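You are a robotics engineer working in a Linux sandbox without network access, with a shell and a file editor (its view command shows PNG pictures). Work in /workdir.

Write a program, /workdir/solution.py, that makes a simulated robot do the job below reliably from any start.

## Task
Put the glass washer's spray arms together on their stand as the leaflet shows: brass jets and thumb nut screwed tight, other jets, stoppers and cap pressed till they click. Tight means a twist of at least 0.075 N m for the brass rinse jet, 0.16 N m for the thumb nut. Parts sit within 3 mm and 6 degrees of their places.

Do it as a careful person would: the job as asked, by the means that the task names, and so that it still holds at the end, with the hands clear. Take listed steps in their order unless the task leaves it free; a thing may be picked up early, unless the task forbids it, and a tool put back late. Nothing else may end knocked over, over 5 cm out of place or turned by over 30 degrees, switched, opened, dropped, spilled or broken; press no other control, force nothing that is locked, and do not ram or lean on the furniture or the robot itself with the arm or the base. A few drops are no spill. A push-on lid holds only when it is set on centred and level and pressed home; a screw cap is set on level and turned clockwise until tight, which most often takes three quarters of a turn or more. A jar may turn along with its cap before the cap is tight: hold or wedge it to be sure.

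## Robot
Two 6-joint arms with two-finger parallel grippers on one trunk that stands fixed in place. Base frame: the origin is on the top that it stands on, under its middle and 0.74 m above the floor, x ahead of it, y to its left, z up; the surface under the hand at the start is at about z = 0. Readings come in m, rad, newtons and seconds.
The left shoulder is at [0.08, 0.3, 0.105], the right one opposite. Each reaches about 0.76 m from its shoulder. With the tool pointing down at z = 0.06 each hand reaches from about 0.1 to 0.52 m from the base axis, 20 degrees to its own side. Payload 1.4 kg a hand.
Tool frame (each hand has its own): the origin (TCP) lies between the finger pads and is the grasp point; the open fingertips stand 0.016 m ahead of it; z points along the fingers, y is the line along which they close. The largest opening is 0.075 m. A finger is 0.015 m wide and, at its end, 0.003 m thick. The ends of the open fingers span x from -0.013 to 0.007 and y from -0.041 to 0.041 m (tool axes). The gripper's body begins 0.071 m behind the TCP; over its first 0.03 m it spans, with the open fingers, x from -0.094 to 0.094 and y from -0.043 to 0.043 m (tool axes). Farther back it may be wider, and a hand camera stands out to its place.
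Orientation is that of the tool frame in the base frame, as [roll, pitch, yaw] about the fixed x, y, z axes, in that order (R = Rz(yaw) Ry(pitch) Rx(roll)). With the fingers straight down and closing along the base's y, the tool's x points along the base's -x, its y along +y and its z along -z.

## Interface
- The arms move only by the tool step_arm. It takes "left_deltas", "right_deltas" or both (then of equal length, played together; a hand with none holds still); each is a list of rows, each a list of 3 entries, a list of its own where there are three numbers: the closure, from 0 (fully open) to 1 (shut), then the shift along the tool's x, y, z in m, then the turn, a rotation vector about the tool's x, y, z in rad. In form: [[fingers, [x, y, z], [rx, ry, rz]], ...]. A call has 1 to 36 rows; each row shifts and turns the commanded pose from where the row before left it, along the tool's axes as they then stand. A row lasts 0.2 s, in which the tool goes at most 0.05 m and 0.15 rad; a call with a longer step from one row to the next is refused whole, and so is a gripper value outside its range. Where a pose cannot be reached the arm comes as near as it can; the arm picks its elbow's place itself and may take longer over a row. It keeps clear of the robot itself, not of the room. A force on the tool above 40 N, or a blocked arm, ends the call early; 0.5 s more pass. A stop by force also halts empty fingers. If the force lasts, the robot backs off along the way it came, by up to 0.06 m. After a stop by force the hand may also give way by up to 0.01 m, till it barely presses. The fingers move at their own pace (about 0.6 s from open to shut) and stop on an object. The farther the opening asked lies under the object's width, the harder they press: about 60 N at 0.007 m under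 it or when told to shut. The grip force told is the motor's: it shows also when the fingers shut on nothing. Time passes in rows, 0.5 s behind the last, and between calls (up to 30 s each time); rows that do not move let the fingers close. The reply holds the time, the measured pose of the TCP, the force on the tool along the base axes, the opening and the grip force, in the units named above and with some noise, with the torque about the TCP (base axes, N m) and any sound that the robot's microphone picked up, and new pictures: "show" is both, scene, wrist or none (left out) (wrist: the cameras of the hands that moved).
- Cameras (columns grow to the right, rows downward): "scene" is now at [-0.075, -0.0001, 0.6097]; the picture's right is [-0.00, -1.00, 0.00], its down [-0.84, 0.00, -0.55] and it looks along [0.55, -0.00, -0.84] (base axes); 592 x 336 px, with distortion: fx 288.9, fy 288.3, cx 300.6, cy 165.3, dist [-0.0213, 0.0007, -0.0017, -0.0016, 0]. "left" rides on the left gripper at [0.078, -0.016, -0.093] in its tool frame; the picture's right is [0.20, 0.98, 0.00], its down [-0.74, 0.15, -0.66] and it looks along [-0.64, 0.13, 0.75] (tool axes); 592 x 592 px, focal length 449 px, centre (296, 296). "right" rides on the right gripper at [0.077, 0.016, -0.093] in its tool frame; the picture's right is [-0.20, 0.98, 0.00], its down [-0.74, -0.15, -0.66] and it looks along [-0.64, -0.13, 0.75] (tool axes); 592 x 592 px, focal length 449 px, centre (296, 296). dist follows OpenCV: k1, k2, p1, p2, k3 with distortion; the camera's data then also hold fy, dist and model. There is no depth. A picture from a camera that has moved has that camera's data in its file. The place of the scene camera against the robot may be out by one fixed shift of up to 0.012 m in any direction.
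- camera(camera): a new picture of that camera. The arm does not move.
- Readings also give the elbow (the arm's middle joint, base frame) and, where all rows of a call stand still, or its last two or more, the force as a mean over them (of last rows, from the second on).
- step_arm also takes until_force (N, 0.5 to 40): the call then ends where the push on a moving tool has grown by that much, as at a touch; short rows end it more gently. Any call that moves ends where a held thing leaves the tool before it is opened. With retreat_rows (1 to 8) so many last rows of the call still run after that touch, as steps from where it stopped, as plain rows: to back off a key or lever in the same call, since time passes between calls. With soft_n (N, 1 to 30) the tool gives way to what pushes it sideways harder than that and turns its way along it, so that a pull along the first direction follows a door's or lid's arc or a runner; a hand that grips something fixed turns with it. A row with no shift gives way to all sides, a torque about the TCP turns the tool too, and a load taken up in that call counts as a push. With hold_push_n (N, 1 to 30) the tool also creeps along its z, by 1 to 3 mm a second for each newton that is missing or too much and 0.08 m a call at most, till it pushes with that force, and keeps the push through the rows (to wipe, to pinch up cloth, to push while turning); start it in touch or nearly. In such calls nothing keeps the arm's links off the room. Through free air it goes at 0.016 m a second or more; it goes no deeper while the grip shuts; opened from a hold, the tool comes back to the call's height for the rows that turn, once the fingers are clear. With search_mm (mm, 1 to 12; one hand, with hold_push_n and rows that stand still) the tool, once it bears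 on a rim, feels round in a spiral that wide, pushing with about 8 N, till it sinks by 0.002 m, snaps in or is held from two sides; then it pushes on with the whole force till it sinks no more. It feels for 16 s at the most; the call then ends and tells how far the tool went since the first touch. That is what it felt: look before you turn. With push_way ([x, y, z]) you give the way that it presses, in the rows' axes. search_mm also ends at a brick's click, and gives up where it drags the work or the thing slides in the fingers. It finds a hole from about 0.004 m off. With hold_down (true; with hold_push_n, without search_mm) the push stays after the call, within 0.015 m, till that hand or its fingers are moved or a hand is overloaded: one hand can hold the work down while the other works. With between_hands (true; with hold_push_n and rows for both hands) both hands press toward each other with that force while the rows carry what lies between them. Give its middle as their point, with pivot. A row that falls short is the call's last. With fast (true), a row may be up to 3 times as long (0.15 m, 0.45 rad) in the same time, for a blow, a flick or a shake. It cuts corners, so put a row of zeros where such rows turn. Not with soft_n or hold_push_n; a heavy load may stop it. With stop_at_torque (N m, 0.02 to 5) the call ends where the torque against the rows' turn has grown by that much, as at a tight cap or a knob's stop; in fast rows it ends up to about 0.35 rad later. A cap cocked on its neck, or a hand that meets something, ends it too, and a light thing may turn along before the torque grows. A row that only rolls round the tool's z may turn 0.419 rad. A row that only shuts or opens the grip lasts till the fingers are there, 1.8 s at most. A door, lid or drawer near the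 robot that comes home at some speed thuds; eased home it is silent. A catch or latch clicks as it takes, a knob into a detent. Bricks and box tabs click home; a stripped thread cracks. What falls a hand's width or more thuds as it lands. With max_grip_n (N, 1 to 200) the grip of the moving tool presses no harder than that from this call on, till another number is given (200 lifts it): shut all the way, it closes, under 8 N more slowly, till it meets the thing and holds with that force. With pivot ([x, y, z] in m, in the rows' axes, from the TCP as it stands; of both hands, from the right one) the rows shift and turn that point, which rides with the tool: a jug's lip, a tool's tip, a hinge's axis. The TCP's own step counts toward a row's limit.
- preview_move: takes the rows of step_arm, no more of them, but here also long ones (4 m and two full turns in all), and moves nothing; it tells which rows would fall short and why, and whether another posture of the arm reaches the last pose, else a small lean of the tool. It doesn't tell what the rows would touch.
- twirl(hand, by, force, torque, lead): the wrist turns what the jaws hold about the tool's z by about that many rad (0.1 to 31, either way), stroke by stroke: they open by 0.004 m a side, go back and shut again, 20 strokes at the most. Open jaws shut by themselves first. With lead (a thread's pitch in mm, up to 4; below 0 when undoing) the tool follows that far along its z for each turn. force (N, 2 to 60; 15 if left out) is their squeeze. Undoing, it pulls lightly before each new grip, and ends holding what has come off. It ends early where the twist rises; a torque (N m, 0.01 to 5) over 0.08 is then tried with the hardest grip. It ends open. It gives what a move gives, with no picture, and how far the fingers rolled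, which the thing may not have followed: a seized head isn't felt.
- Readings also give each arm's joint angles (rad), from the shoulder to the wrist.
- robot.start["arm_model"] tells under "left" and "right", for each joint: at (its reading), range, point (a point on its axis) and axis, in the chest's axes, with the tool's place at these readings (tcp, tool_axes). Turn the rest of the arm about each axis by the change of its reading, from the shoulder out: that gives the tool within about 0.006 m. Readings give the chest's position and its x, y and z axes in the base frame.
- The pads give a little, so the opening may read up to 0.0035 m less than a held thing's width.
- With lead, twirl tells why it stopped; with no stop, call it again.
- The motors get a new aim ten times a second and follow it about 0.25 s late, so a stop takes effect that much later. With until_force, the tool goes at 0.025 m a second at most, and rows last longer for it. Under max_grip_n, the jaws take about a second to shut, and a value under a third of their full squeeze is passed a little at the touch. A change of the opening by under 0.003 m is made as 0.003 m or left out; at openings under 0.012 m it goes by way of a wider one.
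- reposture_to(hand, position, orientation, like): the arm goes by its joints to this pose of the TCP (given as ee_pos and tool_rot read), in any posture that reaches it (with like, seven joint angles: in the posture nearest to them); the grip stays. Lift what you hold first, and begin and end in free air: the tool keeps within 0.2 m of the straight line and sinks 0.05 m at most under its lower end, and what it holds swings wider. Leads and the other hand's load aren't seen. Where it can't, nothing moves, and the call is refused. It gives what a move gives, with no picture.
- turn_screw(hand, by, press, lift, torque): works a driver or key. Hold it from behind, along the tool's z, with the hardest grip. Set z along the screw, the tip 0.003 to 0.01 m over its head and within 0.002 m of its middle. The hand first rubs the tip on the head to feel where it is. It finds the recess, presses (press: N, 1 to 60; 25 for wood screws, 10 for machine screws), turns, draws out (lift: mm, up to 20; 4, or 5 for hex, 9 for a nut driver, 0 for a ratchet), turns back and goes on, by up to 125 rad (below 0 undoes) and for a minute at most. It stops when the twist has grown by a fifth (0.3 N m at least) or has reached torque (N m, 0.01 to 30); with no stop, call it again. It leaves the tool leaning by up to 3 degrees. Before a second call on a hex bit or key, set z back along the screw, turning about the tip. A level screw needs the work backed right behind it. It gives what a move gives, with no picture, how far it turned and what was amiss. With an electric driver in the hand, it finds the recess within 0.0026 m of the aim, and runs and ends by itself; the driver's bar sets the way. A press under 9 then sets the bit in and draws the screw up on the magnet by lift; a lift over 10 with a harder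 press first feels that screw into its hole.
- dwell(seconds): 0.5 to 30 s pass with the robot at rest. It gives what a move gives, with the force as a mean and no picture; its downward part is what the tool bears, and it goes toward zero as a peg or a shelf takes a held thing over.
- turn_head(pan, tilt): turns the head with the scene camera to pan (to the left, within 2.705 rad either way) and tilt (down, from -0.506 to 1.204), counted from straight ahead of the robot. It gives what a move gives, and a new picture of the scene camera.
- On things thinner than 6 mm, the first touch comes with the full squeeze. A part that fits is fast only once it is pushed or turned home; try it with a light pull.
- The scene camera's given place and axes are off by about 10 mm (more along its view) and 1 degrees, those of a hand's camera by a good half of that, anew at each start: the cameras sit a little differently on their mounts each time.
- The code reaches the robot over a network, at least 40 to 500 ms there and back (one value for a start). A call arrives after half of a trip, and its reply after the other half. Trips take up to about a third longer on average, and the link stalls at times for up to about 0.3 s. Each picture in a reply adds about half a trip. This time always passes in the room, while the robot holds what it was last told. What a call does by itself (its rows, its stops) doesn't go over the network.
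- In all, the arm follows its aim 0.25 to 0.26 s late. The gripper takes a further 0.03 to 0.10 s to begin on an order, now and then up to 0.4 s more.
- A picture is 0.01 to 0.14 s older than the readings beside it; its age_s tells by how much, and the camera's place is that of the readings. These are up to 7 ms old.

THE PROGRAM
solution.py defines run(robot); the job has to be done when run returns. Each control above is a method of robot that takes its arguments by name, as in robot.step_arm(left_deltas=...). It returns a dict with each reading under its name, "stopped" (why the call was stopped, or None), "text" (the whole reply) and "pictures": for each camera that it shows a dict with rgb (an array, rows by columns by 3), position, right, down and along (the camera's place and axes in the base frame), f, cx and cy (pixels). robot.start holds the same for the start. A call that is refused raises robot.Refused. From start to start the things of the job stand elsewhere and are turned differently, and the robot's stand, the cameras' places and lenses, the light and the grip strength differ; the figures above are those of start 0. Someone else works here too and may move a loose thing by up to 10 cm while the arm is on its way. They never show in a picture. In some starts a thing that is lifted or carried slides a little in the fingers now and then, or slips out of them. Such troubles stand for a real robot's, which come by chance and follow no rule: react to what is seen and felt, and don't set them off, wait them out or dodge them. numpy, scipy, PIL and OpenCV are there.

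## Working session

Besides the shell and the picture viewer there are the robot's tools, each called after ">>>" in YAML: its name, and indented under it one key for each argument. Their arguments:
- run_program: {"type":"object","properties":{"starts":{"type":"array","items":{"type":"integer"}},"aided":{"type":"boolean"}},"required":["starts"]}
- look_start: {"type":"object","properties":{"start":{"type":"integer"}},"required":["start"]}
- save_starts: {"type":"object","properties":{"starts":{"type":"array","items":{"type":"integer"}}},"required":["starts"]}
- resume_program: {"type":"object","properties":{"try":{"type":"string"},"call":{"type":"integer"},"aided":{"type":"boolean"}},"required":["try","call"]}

Start 0 reads:
time: 0.0
left_ee_pos: [0.3977, 0.2948, 0.111]
left_tool_rot: [-3.131, -0.012, -3.138]
left_wrist_force: [0.0, 0.2, 0.3]
left_torque: [-0.01, -0.01, -0.04]
left_width: 0.0749
left_grip_force: 0.1
left_joint angles: [0.009, 0.44, 0.0, 1.344, 1.37, 1.56, 0.012]
left_elbow: [0.192, 0.2989, 0.3438]
right_ee_pos: [0.186, -0.6275, 0.1182]
right_tool_rot: [3.138, -0.012, 3.126]
right_wrist_force: [-0.3, 0.2, 0.4]
right_torque: [-0.03, 0.04, 0.02]
right_width: 0.0749
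right_grip_force: 0.0
right_joint angles: [-1.089, 0.386, 0.0, 1.391, 1.372, 1.581, -1.073]
right_elbow: [0.1148, -0.4059, 0.3501]
chest position: [-0.0, 0.0002, 0.1049]
chest axes: [[1.0, 0.0, 0.0], [0.0, 1.0, 0.0], [0.0, 0.0, 1.0]]
head pan, tilt: [-0.002, 0.991]
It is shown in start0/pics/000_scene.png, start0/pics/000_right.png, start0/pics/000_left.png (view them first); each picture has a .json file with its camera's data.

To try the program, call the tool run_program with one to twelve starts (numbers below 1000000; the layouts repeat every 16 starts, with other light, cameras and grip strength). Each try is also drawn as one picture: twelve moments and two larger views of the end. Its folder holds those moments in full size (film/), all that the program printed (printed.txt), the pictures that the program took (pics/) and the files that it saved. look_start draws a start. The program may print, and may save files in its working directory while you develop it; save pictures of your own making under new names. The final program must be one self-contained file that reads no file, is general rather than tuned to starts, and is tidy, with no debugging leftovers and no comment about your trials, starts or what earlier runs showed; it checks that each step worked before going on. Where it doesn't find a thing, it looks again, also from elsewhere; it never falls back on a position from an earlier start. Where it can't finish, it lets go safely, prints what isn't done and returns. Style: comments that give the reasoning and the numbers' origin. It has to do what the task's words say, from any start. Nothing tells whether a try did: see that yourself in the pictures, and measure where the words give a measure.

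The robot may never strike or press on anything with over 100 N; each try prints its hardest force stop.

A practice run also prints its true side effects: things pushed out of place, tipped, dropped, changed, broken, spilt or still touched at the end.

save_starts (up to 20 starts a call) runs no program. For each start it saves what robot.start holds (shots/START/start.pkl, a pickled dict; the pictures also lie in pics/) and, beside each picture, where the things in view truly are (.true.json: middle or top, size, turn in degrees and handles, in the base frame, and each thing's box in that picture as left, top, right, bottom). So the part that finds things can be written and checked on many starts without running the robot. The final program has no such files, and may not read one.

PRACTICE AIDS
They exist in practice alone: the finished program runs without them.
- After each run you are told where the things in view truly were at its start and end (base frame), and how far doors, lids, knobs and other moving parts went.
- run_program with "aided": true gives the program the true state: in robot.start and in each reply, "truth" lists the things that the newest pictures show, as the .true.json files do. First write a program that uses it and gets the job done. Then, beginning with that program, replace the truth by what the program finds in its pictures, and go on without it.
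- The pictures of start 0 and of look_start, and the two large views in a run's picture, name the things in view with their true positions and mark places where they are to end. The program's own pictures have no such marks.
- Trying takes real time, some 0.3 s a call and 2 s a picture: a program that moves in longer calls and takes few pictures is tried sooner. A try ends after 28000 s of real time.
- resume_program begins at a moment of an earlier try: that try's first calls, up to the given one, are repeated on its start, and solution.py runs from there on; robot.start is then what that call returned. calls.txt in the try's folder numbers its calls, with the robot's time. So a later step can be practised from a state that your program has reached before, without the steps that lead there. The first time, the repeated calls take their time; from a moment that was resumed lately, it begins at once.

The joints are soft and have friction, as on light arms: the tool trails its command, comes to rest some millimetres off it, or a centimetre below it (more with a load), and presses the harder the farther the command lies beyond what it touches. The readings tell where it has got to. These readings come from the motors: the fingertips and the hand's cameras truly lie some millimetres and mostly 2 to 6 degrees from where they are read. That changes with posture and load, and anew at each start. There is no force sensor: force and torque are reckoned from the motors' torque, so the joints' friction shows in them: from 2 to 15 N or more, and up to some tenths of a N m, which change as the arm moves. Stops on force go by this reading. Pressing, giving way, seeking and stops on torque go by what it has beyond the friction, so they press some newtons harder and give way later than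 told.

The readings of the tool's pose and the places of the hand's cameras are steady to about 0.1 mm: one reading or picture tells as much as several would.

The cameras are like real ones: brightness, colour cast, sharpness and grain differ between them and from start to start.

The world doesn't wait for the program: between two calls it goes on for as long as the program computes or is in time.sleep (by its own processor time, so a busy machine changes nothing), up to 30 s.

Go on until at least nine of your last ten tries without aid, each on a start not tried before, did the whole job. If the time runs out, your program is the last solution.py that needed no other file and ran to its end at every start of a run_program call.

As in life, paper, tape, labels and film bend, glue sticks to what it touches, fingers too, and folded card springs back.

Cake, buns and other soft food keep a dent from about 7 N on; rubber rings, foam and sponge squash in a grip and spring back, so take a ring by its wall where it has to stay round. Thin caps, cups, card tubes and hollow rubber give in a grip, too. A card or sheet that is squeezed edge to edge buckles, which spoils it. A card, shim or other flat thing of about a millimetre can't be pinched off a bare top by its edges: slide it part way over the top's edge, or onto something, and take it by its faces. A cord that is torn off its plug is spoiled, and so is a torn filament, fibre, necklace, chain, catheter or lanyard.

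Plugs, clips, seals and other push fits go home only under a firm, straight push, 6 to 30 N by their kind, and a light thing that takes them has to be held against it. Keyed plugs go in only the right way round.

```bash
cd /workdir; ls -laR . | head -50; for f in start0/pics/*.json; do echo $f; cat $f; echo; done; nproc; free -g; python3 -V
```

```text
.:
total 16
drwxr-xr-x  4 agent agent 4096 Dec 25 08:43 .
drwxr-xr-x 22 root  root  4096 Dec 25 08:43 ..
drwxr-xr-x  2 agent agent 4096 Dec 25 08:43 pics
drwxr-xr-x  3 agent agent 4096 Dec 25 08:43 start0

./pics:
total 8
drwxr-xr-x 2 agent agent 4096 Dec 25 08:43 .
drwxr-xr-x 4 agent agent 4096 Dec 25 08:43 ..

./start0:
total 12
drwxr-xr-x 3 agent agent 4096 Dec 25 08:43 .
drwxr-xr-x 4 agent agent 4096 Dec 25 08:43 ..
drwxr-xr-x 2 agent agent 4096 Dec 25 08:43 pics

./start0/pics:
total 1320
drwxr-xr-x 2 agent agent   4096 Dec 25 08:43 .
drwxr-xr-x 3 agent agent   4096 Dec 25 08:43 ..
-rw-r--r-- 1 agent agent    197 Jan  1  1970 000_left.json
-rw-r--r-- 1 agent agent 502078 Jan  1  1970 000_left.png
-rw-r--r-- 1 agent agent    197 Jan  1  1970 000_right.json
-rw-r--r-- 1 agent agent 496631 Jan  1  1970 000_right.png
-rw-r--r-- 1 agent agent    277 Jan  1  1970 000_scene.json
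-rw-r--r-- 1 agent agent 323959 Jan  1  1970 000_scene.png
start0/pics/000_left.json
{"position": [0.3208, 0.2796, 0.2061], "right": [-0.2069, 0.9783, -0.0077], "down": [0.7455, 0.1628, 0.6463], "along": [0.6336, 0.128, -0.763], "f": 448.8, "cx": 296.0, "cy": 296.0, "age_s": 0.041}
start0/pics/000_right.json
{"position": [0.1098, -0.6107, 0.2129], "right": [0.218, 0.976, 0.0001], "down": [0.7443, -0.1663, 0.6468], "along": [0.6313, -0.141, -0.7626], "f": 448.8, "cx": 296.0, "cy": 296.0, "age_s": 0.032}
start0/pics/000_scene.json
{"position": [-0.075, -0.0001, 0.6097], "right": [-0.0013, -1.0, 0.0], "down": [-0.8367, 0.0011, -0.5477], "along": [0.5477, -0.0007, -0.8367], "f": 288.9, "cx": 300.6, "cy": 165.3, "fy": 288.3, "dist": [-0.0213, 0.0007, -0.0017, -0.0016, 0], "model": "radial", "age_s": 0.044}
2
               total        used        free      shared  buff/cache   available
Mem:               3           0           3           0           0           3
Swap:              0           0           0
Python 3.13.15
```

View /workdir/start0/pics/000_scene.png

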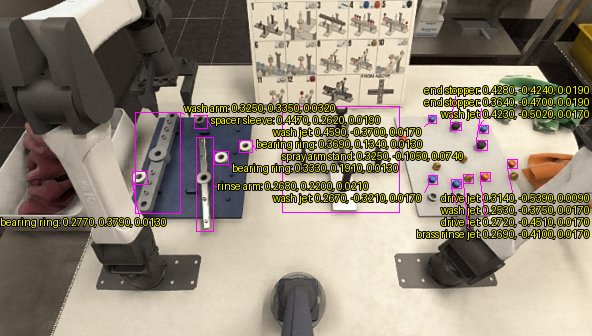

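View /workdir/start0/pics/000_right.png

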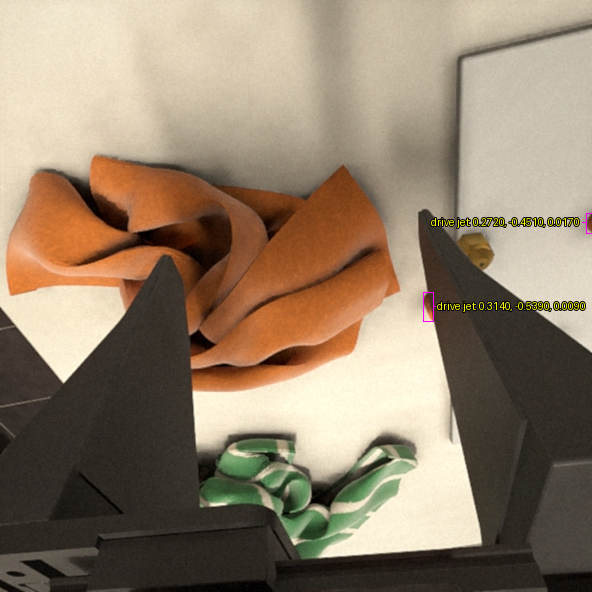

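View /workdir/start0/pics/000_left.png

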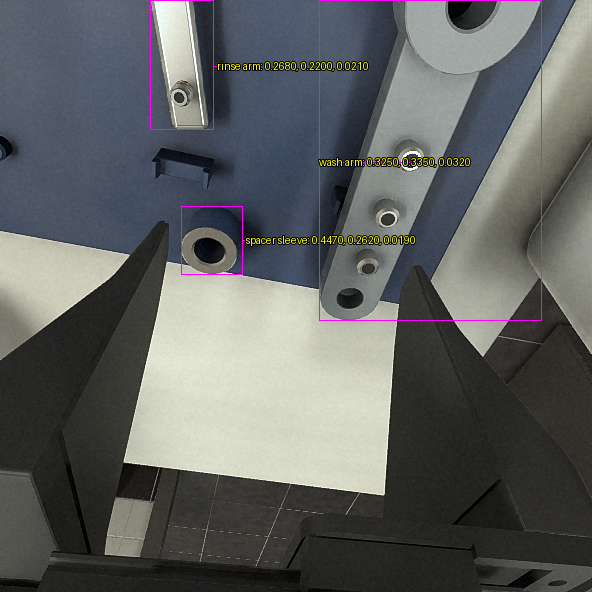

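>>> save_starts:
  starts: [0,1,2,3,4,5,6,7,8,9,10,11,12,13,14,15]

```text
shots/0: start.pkl, pics/000_scene.true.json, pics/000_right.true.json, pics/000_left.true.json
shots/1: start.pkl, pics/000_scene.true.json, pics/000_right.true.json, pics/000_left.true.json
shots/2: start.pkl, pics/000_scene.true.json, pics/000_right.true.json, pics/000_left.true.json
shots/3: start.pkl, pics/000_scene.true.json, pics/000_right.true.json, pics/000_left.true.json
shots/4: start.pkl, pics/000_scene.true.json, pics/000_right.true.json, pics/000_left.true.json
shots/5: start.pkl, pics/000_scene.true.json, pics/000_right.true.json, pics/000_left.true.json
shots/6: start.pkl, pics/000_scene.true.json, pics/000_right.true.json, pics/000_left.true.json
shots/7: start.pkl, pics/000_scene.true.json, pics/000_right.true.json, pics/000_left.true.json
shots/8: start.pkl, pics/000_scene.true.json, pics/000_right.true.json, pics/000_left.true.json
shots/9: start.pkl, pics/000_scene.true.json, pics/000_right.true.json, pics/000_left.true.json
shots/10: start.pkl, pics/000_scene.true.json, pics/000_right.true.json, pics/000_left.true.json
shots/11: start.pkl, pics/000_scene.true.json, pics/000_right.true.json, pics/000_left.true.json
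shots/12: start.pkl, pics/000_scene.true.json, pics/000_right.true.json, pics/000_left.true.json
shots/13: start.pkl, pics/000_scene.true.json, pics/000_right.true.json, pics/000_left.true.json
shots/14: start.pkl, pics/000_scene.true.json, pics/000_right.true.json, pics/000_left.true.json
shots/15: start.pkl, pics/000_scene.true.json, pics/000_right.true.json, pics/000_left.true.json
```

>>> look_start:
  start: 1

```text
time: 0.0
left_ee_pos: [0.3978, 0.2945, 0.1046]
left_tool_rot: [-3.13, -0.01, -3.136]
left_wrist_force: [0.1, 0.4, 0.7]
left_torque: [-0.01, 0.0, -0.01]
left_width: 0.0751
left_grip_force: 0.1
left_joint angles: [0.009, 0.438, 0.0, 1.372, 1.342, 1.559, 0.014]
left_elbow: [0.192, 0.2989, 0.344]
right_ee_pos: [0.1866, -0.6296, 0.1179]
right_tool_rot: [-3.137, -0.01, 3.124]
right_wrist_force: [-0.2, 0.7, -0.2]
right_torque: [-0.05, 0.02, -0.01]
right_width: 0.0751
right_grip_force: 0.1
right_joint angles: [-1.089, 0.387, 0.0, 1.391, 1.365, 1.583, -1.072]
right_elbow: [0.1162, -0.4062, 0.3487]
chest position: [0.0, -0.0, 0.1049]
chest axes: [[1.0, 0.0, 0.0], [0.0, 1.0, 0.0], [0.0, 0.0, 1.0]]
head pan, tilt: [-0.147, 0.855]
pictures: runs/002_start1/pics/000_scene.png, runs/002_start1/pics/000_right.png, runs/002_start1/pics/000_left.png
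```

```bash
cd /workdir; ls -R shots/0 runs; python3 -c "
import json,pickle
for c in ['scene','left','right']:
    d=json.load(open(f'shots/0/pics/000_{c}.true.json'))
    print(c)
    if isinstance(d,dict):
        for k,v in d.items(): 
            if isinstance(v,list):
                print(k)
                for x in v: print('  ',x)
            else: print(k,v)
    else:
        for x in d: print('  ',x)
s=pickle.load(open('shots/0/start.pkl','rb'))
for k,v in s.items():
    if k!='pictures': print(k,v)
"
```

```text
runs:
002_start1

runs/002_start1:
pics

runs/002_start1/pics:
000_left.json
000_left.png
000_right.json
000_right.png
000_scene.json
000_scene.png

shots/0:
pics
start.pkl

shots/0/pics:
000_left.json
000_left.png
000_left.true.json
000_right.json
000_right.png
000_right.true.json
000_scene.json
000_scene.png
000_scene.true.json
scene
time_s 0.0
things
   {'name': 'spray arm stand', 'centre': [0.325, -0.105, 0.074], 'size': [0.29, 0.27, 0.148], 'yaw': -90.0, 'tilt': 0, 'foot_top_z': [0.0, 0.148], 'box': [282, 106, 399, 212]}
   {'name': 'bearing ring', 'centre': [0.277, 0.379, 0.013], 'size': [0.032, 0.032, 0.009], 'yaw': -76.0, 'tilt': 0, 'foot_top_z': [0.008, 0.017], 'box': [132, 171, 147, 184]}
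   {'name': 'bearing ring', 'centre': [0.333, 0.191, 0.013], 'size': [0.032, 0.032, 0.009], 'yaw': 28.0, 'tilt': 0, 'foot_top_z': [0.008, 0.017], 'box': [214, 151, 228, 164]}
   {'name': 'bearing ring', 'centre': [0.369, 0.134, 0.013], 'size': [0.032, 0.032, 0.009], 'yaw': 164.0, 'tilt': 0, 'foot_top_z': [0.008, 0.017], 'box': [239, 140, 252, 152]}
   {'name': 'spacer sleeve', 'centre': [0.447, 0.262, 0.019], 'size': [0.027, 0.027, 0.022], 'yaw': -85.0, 'tilt': 0, 'foot_top_z': [0.008, 0.03], 'box': [194, 115, 207, 128]}
   {'name': 'wash arm', 'centre': [0.325, 0.335, 0.032], 'size': [0.29, 0.042, 0.027], 'yaw': 0.0, 'tilt': 0, 'foot_top_z': [0.018, 0.045], 'box': [135, 112, 180, 213]}
   {'name': 'rinse arm', 'centre': [0.268, 0.22, 0.021], 'size': [0.034, 0.256, 0.025], 'yaw': 103.0, 'tilt': 0, 'foot_top_z': [0.008, 0.033], 'box': [196, 137, 213, 231]}
   {'name': 'drive jet', 'centre': [0.314, -0.539, 0.009], 'size': [0.018, 0.018, 0.017], 'yaw': 84.0, 'tilt': 0, 'foot_top_z': [0.0, 0.017], 'box': [507, 159, 517, 168]}
   {'name': 'wash jet', 'centre': [0.423, -0.502, 0.017], 'size': [0.018, 0.018, 0.017], 'yaw': 110.0, 'tilt': 0, 'foot_top_z': [0.008, 0.025], 'box': [479, 125, 488, 133]}
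   {'name': 'wash jet', 'centre': [0.459, -0.37, 0.017], 'size': [0.018, 0.018, 0.017], 'yaw': -27.0, 'tilt': 0, 'foot_top_z': [0.008, 0.025], 'box': [428, 115, 436, 123]}
   {'name': 'wash jet', 'centre': [0.253, -0.375, 0.017], 'size': [0.018, 0.018, 0.017], 'yaw': 70.0, 'tilt': 0, 'foot_top_z': [0.008, 0.025], 'box': [451, 179, 461, 188]}
   {'name': 'wash jet', 'centre': [0.267, -0.321, 0.017], 'size': [0.018, 0.018, 0.017], 'yaw': 116.0, 'tilt': 0, 'foot_top_z': [0.008, 0.025], 'box': [428, 175, 437, 184]}
   {'name': 'drive jet', 'centre': [0.272, -0.451, 0.017], 'size': [0.018, 0.018, 0.017], 'yaw': -96.0, 'tilt': 0, 'foot_top_z': [0.008, 0.025], 'box': [480, 172, 490, 181]}
   {'name': 'end stopper', 'centre': [0.364, -0.47, 0.019], 'size': [0.022, 0.021, 0.022], 'yaw': -178.0, 'tilt': 0, 'foot_top_z': [0.008, 0.03], 'box': [476, 140, 487, 150]}
   {'name': 'end stopper', 'centre': [0.428, -0.424, 0.019], 'size': [0.022, 0.021, 0.022], 'yaw': 156.0, 'tilt': 0, 'foot_top_z': [0.008, 0.03], 'box': [450, 122, 461, 130]}
   {'name': 'brass rinse jet', 'centre': [0.269, -0.41, 0.017], 'size': [0.017, 0.02, 0.018], 'yaw': -9.0, 'tilt': 0, 'foot_top_z': [0.008, 0.026], 'box': [463, 174, 473, 183]}
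left
time_s 0.0
things
   {'name': 'spray arm stand', 'centre': [0.325, -0.105, 0.074], 'size': [0.29, 0.27, 0.148], 'yaw': -90.0, 'tilt': 0, 'foot_top_z': [0.0, 0.148]}
   {'name': 'bearing ring', 'centre': [0.277, 0.379, 0.013], 'size': [0.032, 0.032, 0.009], 'yaw': -76.0, 'tilt': 0, 'foot_top_z': [0.008, 0.017]}
   {'name': 'bearing ring', 'centre': [0.333, 0.191, 0.013], 'size': [0.032, 0.032, 0.009], 'yaw': 28.0, 'tilt': 0, 'foot_top_z': [0.008, 0.017]}
   {'name': 'bearing ring', 'centre': [0.369, 0.134, 0.013], 'size': [0.032, 0.032, 0.009], 'yaw': 164.0, 'tilt': 0, 'foot_top_z': [0.008, 0.017]}
   {'name': 'spacer sleeve', 'centre': [0.447, 0.262, 0.019], 'size': [0.027, 0.027, 0.022], 'yaw': -85.0, 'tilt': 0, 'foot_top_z': [0.008, 0.03], 'box': [181, 206, 242, 274]}
   {'name': 'wash arm', 'centre': [0.325, 0.335, 0.032], 'size': [0.29, 0.042, 0.027], 'yaw': 0.0, 'tilt': 0, 'foot_top_z': [0.018, 0.045], 'box': [319, 0, 541, 320]}
   {'name': 'rinse arm', 'centre': [0.268, 0.22, 0.021], 'size': [0.034, 0.256, 0.025], 'yaw': 103.0, 'tilt': 0, 'foot_top_z': [0.008, 0.033], 'box': [150, 0, 213, 129]}
   {'name': 'drive jet', 'centre': [0.314, -0.539, 0.009], 'size': [0.018, 0.018, 0.017], 'yaw': 84.0, 'tilt': 0, 'foot_top_z': [0.0, 0.017]}
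   {'name': 'wash jet', 'centre': [0.423, -0.502, 0.017], 'size': [0.018, 0.018, 0.017], 'yaw': 110.0, 'tilt': 0, 'foot_top_z': [0.008, 0.025]}
   {'name': 'wash jet', 'centre': [0.459, -0.37, 0.017], 'size': [0.018, 0.018, 0.017], 'yaw': -27.0, 'tilt': 0, 'foot_top_z': [0.008, 0.025]}
   {'name': 'wash jet', 'centre': [0.253, -0.375, 0.017], 'size': [0.018, 0.018, 0.017], 'yaw': 70.0, 'tilt': 0, 'foot_top_z': [0.008, 0.025]}
   {'name': 'wash jet', 'centre': [0.267, -0.321, 0.017], 'size': [0.018, 0.018, 0.017], 'yaw': 116.0, 'tilt': 0, 'foot_top_z': [0.008, 0.025]}
   {'name': 'drive jet', 'centre': [0.272, -0.451, 0.017], 'size': [0.018, 0.018, 0.017], 'yaw': -96.0, 'tilt': 0, 'foot_top_z': [0.008, 0.025]}
   {'name': 'end stopper', 'centre': [0.364, -0.47, 0.019], 'size': [0.022, 0.021, 0.022], 'yaw': -178.0, 'tilt': 0, 'foot_top_z': [0.008, 0.03]}
   {'name': 'end stopper', 'centre': [0.428, -0.424, 0.019], 'size': [0.022, 0.021, 0.022], 'yaw': 156.0, 'tilt': 0, 'foot_top_z': [0.008, 0.03]}
   {'name': 'brass rinse jet', 'centre': [0.269, -0.41, 0.017], 'size': [0.017, 0.02, 0.018], 'yaw': -9.0, 'tilt': 0, 'foot_top_z': [0.008, 0.026]}
right
time_s 0.0
things
   {'name': 'spray arm stand', 'centre': [0.325, -0.105, 0.074], 'size': [0.29, 0.27, 0.148], 'yaw': -90.0, 'tilt': 0, 'foot_top_z': [0.0, 0.148]}
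   {'name': 'bearing ring', 'centre': [0.277, 0.379, 0.013], 'size': [0.032, 0.032, 0.009], 'yaw': -76.0, 'tilt': 0, 'foot_top_z': [0.008, 0.017]}
   {'name': 'bearing ring', 'centre': [0.333, 0.191, 0.013], 'size': [0.032, 0.032, 0.009], 'yaw': 28.0, 'tilt': 0, 'foot_top_z': [0.008, 0.017]}
   {'name': 'bearing ring', 'centre': [0.369, 0.134, 0.013], 'size': [0.032, 0.032, 0.009], 'yaw': 164.0, 'tilt': 0, 'foot_top_z': [0.008, 0.017]}
   {'name': 'spacer sleeve', 'centre': [0.447, 0.262, 0.019], 'size': [0.027, 0.027, 0.022], 'yaw': -85.0, 'tilt': 0, 'foot_top_z': [0.008, 0.03]}
   {'name': 'wash arm', 'centre': [0.325, 0.335, 0.032], 'size': [0.29, 0.042, 0.027], 'yaw': 0.0, 'tilt': 0, 'foot_top_z': [0.018, 0.045]}
   {'name': 'rinse arm', 'centre': [0.268, 0.22, 0.021], 'size': [0.034, 0.256, 0.025], 'yaw': 103.0, 'tilt': 0, 'foot_top_z': [0.008, 0.033]}
   {'name': 'drive jet', 'centre': [0.314, -0.539, 0.009], 'size': [0.018, 0.018, 0.017], 'yaw': 84.0, 'tilt': 0, 'foot_top_z': [0.0, 0.017], 'box': [423, 292, 433, 321]}
   {'name': 'wash jet', 'centre': [0.423, -0.502, 0.017], 'size': [0.018, 0.018, 0.017], 'yaw': 110.0, 'tilt': 0, 'foot_top_z': [0.008, 0.025]}
   {'name': 'wash jet', 'centre': [0.459, -0.37, 0.017], 'size': [0.018, 0.018, 0.017], 'yaw': -27.0, 'tilt': 0, 'foot_top_z': [0.008, 0.025]}
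   {'name': 'wash jet', 'centre': [0.253, -0.375, 0.017], 'size': [0.018, 0.018, 0.017], 'yaw': 70.0, 'tilt': 0, 'foot_top_z': [0.008, 0.025]}
   {'name': 'wash jet', 'centre': [0.267, -0.321, 0.017], 'size': [0.018, 0.018, 0.017], 'yaw': 116.0, 'tilt': 0, 'foot_top_z': [0.008, 0.025]}
   {'name': 'drive jet', 'centre': [0.272, -0.451, 0.017], 'size': [0.018, 0.018, 0.017], 'yaw': -96.0, 'tilt': 0, 'foot_top_z': [0.008, 0.025], 'box': [586, 213, 592, 233]}
   {'name': 'end stopper', 'centre': [0.364, -0.47, 0.019], 'size': [0.022, 0.021, 0.022], 'yaw': -178.0, 'tilt': 0, 'foot_top_z': [0.008, 0.03]}
   {'name': 'end stopper', 'centre': [0.428, -0.424, 0.019], 'size': [0.022, 0.021, 0.022], 'yaw': 156.0, 'tilt': 0, 'foot_top_z': [0.008, 0.03]}
   {'name': 'brass rinse jet', 'centre': [0.269, -0.41, 0.017], 'size': [0.017, 0.02, 0.018], 'yaw': -9.0, 'tilt': 0, 'foot_top_z': [0.008, 0.026]}
stopped None
text time: 0.0
left_ee_pos: [0.3977, 0.2948, 0.111]
left_tool_rot: [-3.131, -0.012, -3.138]
left_wrist_force: [0.0, 0.2, 0.3]
left_torque: [-0.01, -0.01, -0.04]
left_width: 0.0749
left_grip_force: 0.1
left_joint angles: [0.009, 0.44, 0.0, 1.344, 1.37, 1.56, 0.012]
left_elbow: [0.192, 0.2989, 0.3438]
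right_ee_pos: [0.186, -0.6275, 0.1182]
right_tool_rot: [3.138, -0.012, 3.126]
right_wrist_force: [-0.3, 0.2, 0.4]
right_torque: [-0.03, 0.04, 0.02]
right_width: 0.0749
right_grip_force: 0.0
right_joint angles: [-1.089, 0.386, 0.0, 1.391, 1.372, 1.581, -1.073]
right_elbow: [0.1148, -0.4059, 0.3501]
chest position: [-0.0, 0.0002, 0.1049]
chest axes: [[1.0, 0.0, 0.0], [0.0, 1.0, 0.0], [0.0, 0.0, 1.0]]
head pan, tilt: [-0.002, 0.991]
time 0.0
left_ee_pos [0.3977, 0.2948, 0.111]
left_tool_rot [-3.131, -0.012, -3.138]
left_wrist_force [0.0, 0.2, 0.3]
left_torque [-0.01, -0.01, -0.04]
left_width 0.0749
left_grip_force 0.1
left_joint angles [0.009, 0.44, 0.0, 1.344, 1.37, 1.56, 0.012]
left_elbow [0.192, 0.2989, 0.3438]
right_ee_pos [0.186, -0.6275, 0.1182]
right_tool_rot [3.138, -0.012, 3.126]
right_wrist_force [-0.3, 0.2, 0.4]
right_torque [-0.03, 0.04, 0.02]
right_width 0.0749
right_grip_force 0.0
right_joint angles [-1.089, 0.386, 0.0, 1.391, 1.372, 1.581, -1.073]
right_elbow [0.1148, -0.4059, 0.3501]
chest position [-0.0, 0.0002, 0.1049]
chest axes [[1.0, 0.0, 0.0], [0.0, 1.0, 0.0], [0.0, 0.0, 1.0]]
head pan, tilt [-0.002, 0.991]
arm_model {'left': {'at': [0.00925, 0.4393, 0.0, 1.34425, 1.36956, 1.56032, 0.01274], 'range': [[-2.58309, 3.01942], [-1.53589, 2.05949], [0.0, 0.0], [0.03491, 3.05433], [-1.53589, 1.53589], [0.03491, 3.10669], [-2.05949, 2.05949]], 'point': [[0.06, 0.3, -0.0409], [0.08, 0.2998, 0.0], [0.08, 0.2998, 0.0], [0.1923, 0.2988, 0.239], [0.4444, 0.2964, 0.2459], [0.4831, 0.2961, 0.1714], [0.4431, 0.2961, 0.1366]], 'axis': [[0.0, 0.0, -1.0], [0.0092, 1.0, 0.0], [0.0, 0.0, 0.0], [0.0092, 1.0, 0.0], [0.0092, 1.0, 0.0], [0.9999, -0.0092, -0.0116], [0.0117, 0.0104, 0.9999]], 'slides': [False, False, False, False, False, False, False], 'tcp': [0.3976, 0.2946, 0.0061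], 'tool_axes': [[-0.9999, -0.0036, 0.0117], [-0.0037, 0.9999, -0.0103], [-0.0117, -0.0104, -0.9999]]}, 'right': {'at': [-1.08874, 0.38659, 0.0, 1.3919, 1.37183, 1.5804, -1.07285], 'range': [[-2.58309, 3.01942], [-1.53589, 2.05949], [0.0, 0.0], [0.03491, 3.05433], [-1.53589, 1.53589], [0.03491, 3.10669], [-2.05949, 2.05949]], 'point': [[0.06, -0.3, -0.0409], [0.0693, -0.3177, 0.0], [0.0693, -0.3177, 0.0], [0.1154, -0.4059, 0.2446], [0.2323, -0.6292, 0.2528], [0.2503, -0.6637, 0.1784], [0.2316, -0.6286, 0.1435]], 'axis': [[0.0, 0.0, 1.0], [0.886, 0.4637, 0.0], [0.0, 0.0, 0.0], [0.886, 0.4637, 0.0], [0.886, 0.4637, 0.0], [-0.4637, 0.886, 0.0087], [-0.0125, 0.0032, -0.9999]], 'slides': [False, False, False, False, False, False, False], 'tcp': [0.1859, -0.6275, 0.0131], 'tool_axes': [[-0.9998, 0.0158, 0.0126], [0.0159, 0.9999, 0.003], [-0.0125, 0.0032, -0.9999]]}}
```

View /workdir/runs/002_start1/pics/000_scene.png

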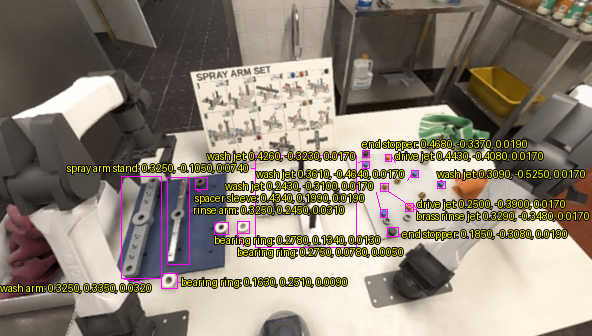

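```bash
cd /workdir; mkdir -p tmp; python3 -c "
import pickle,cv2,numpy as np
ims=[]
for i in range(16):
    s=pickle.load(open(f'shots/{i}/start.pkl','rb'))
    ims.append(s['pictures']['scene']['rgb'][:,:,::-1])
    print(i,s['head pan, tilt'],s['left_ee_pos'],s['right_ee_pos'],s['pictures']['scene']['position'], s['pictures']['scene']['f'], s['pictures']['left']['f'])
print(s['pictures']['scene'].keys())
cv2.imwrite('tmp/s0.png',cv2.resize(ims[0],None,fx=3,fy=3,interpolation=cv2.INTER_CUBIC))
cv2.imwrite('tmp/m1.png',np.vstack([np.hstack(ims[i*3:i*3+3]) for i in range(3)]))
cv2.imwrite('tmp/m2.png',np.vstack([np.hstack((ims+ims)[9+i*3:9+i*3+3]) for i in range(3)]))
"
```

```text
0 [-0.002, 0.991] [0.3977, 0.2948, 0.111] [0.186, -0.6275, 0.1182] [-7.500e-02 -1.000e-04  6.097e-01] 288.9 448.8
1 [-0.147, 0.855] [0.3978, 0.2945, 0.1046] [0.1866, -0.6296, 0.1179] [-0.0654 -0.014   0.622 ] 245.6 448.8
2 [0.007, 0.904] [0.3989, 0.2947, 0.1143] [0.3981, -0.2947, 0.1218] [-6.800e-02  6.000e-04  6.175e-01] 221.3 448.8
3 [-0.269, 1.1] [0.3977, 0.2946, 0.1128] [0.1862, -0.6283, 0.1181] [-0.0872 -0.02    0.6011] 248.7 448.8
4 [-0.314, 1.042] [0.3977, 0.2941, 0.1144] [0.1866, -0.63, 0.1175] [-0.0834 -0.0249  0.6055] 231.1 448.8
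5 [-0.127, 1.025] [0.3983, 0.2941, 0.1152] [0.1864, -0.629, 0.1179] [-0.0784 -0.0104  0.607 ] 274.4 448.8
6 [-0.105, 1.042] [0.3979, 0.2947, 0.1149] [0.1864, -0.6292, 0.1176] [-0.0797 -0.0084  0.6056] 281.3 448.8
7 [-0.044, 0.925] [0.3977, 0.2943, 0.1146] [0.1865, -0.6293, 0.1184] [-0.0696 -0.0039  0.6155] 270.6 448.8
8 [-0.335, 0.953] [0.3974, 0.2947, 0.1147] [0.186, -0.6291, 0.118] [-0.0766 -0.029   0.6131] 290.9 448.8
9 [-0.037, 1.031] [0.3976, 0.2937, 0.1144] [0.3989, -0.2939, 0.1218] [-0.0784 -0.003   0.6064] 268.6 448.8
10 [-0.126, 1.084] [0.3972, 0.2943, 0.1142] [0.3981, -0.295, 0.122] [-0.0836 -0.0096  0.6023] 274.7 448.8
11 [-0.302, 0.984] [0.3975, 0.2939, 0.1143] [0.3986, -0.2951, 0.1222] [-0.0782 -0.0255  0.6103] 253.8 448.8
12 [-0.093, 0.953] [0.3967, 0.2945, 0.1151] [0.1865, -0.6299, 0.1172] [-0.0721 -0.0082  0.6131] 242.9 448.8
13 [-0.049, 0.979] [0.3972, 0.295, 0.1146] [0.1865, -0.6295, 0.1175] [-0.0741 -0.0043  0.6107] 231.5 448.8
14 [-0.068, 0.941] [0.3973, 0.2944, 0.1135] [0.3987, -0.2953, 0.122] [-0.0711 -0.006   0.614 ] 241.9 448.8
15 [-0.216, 0.906] [0.3981, 0.2941, 0.1155] [0.398, -0.2947, 0.1218] [-0.0702 -0.0197  0.6173] 246.0 448.8
dict_keys(['position', 'right', 'down', 'along', 'f', 'cx', 'cy', 'fy', 'dist', 'model', 'age_s', 'rgb'])
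```

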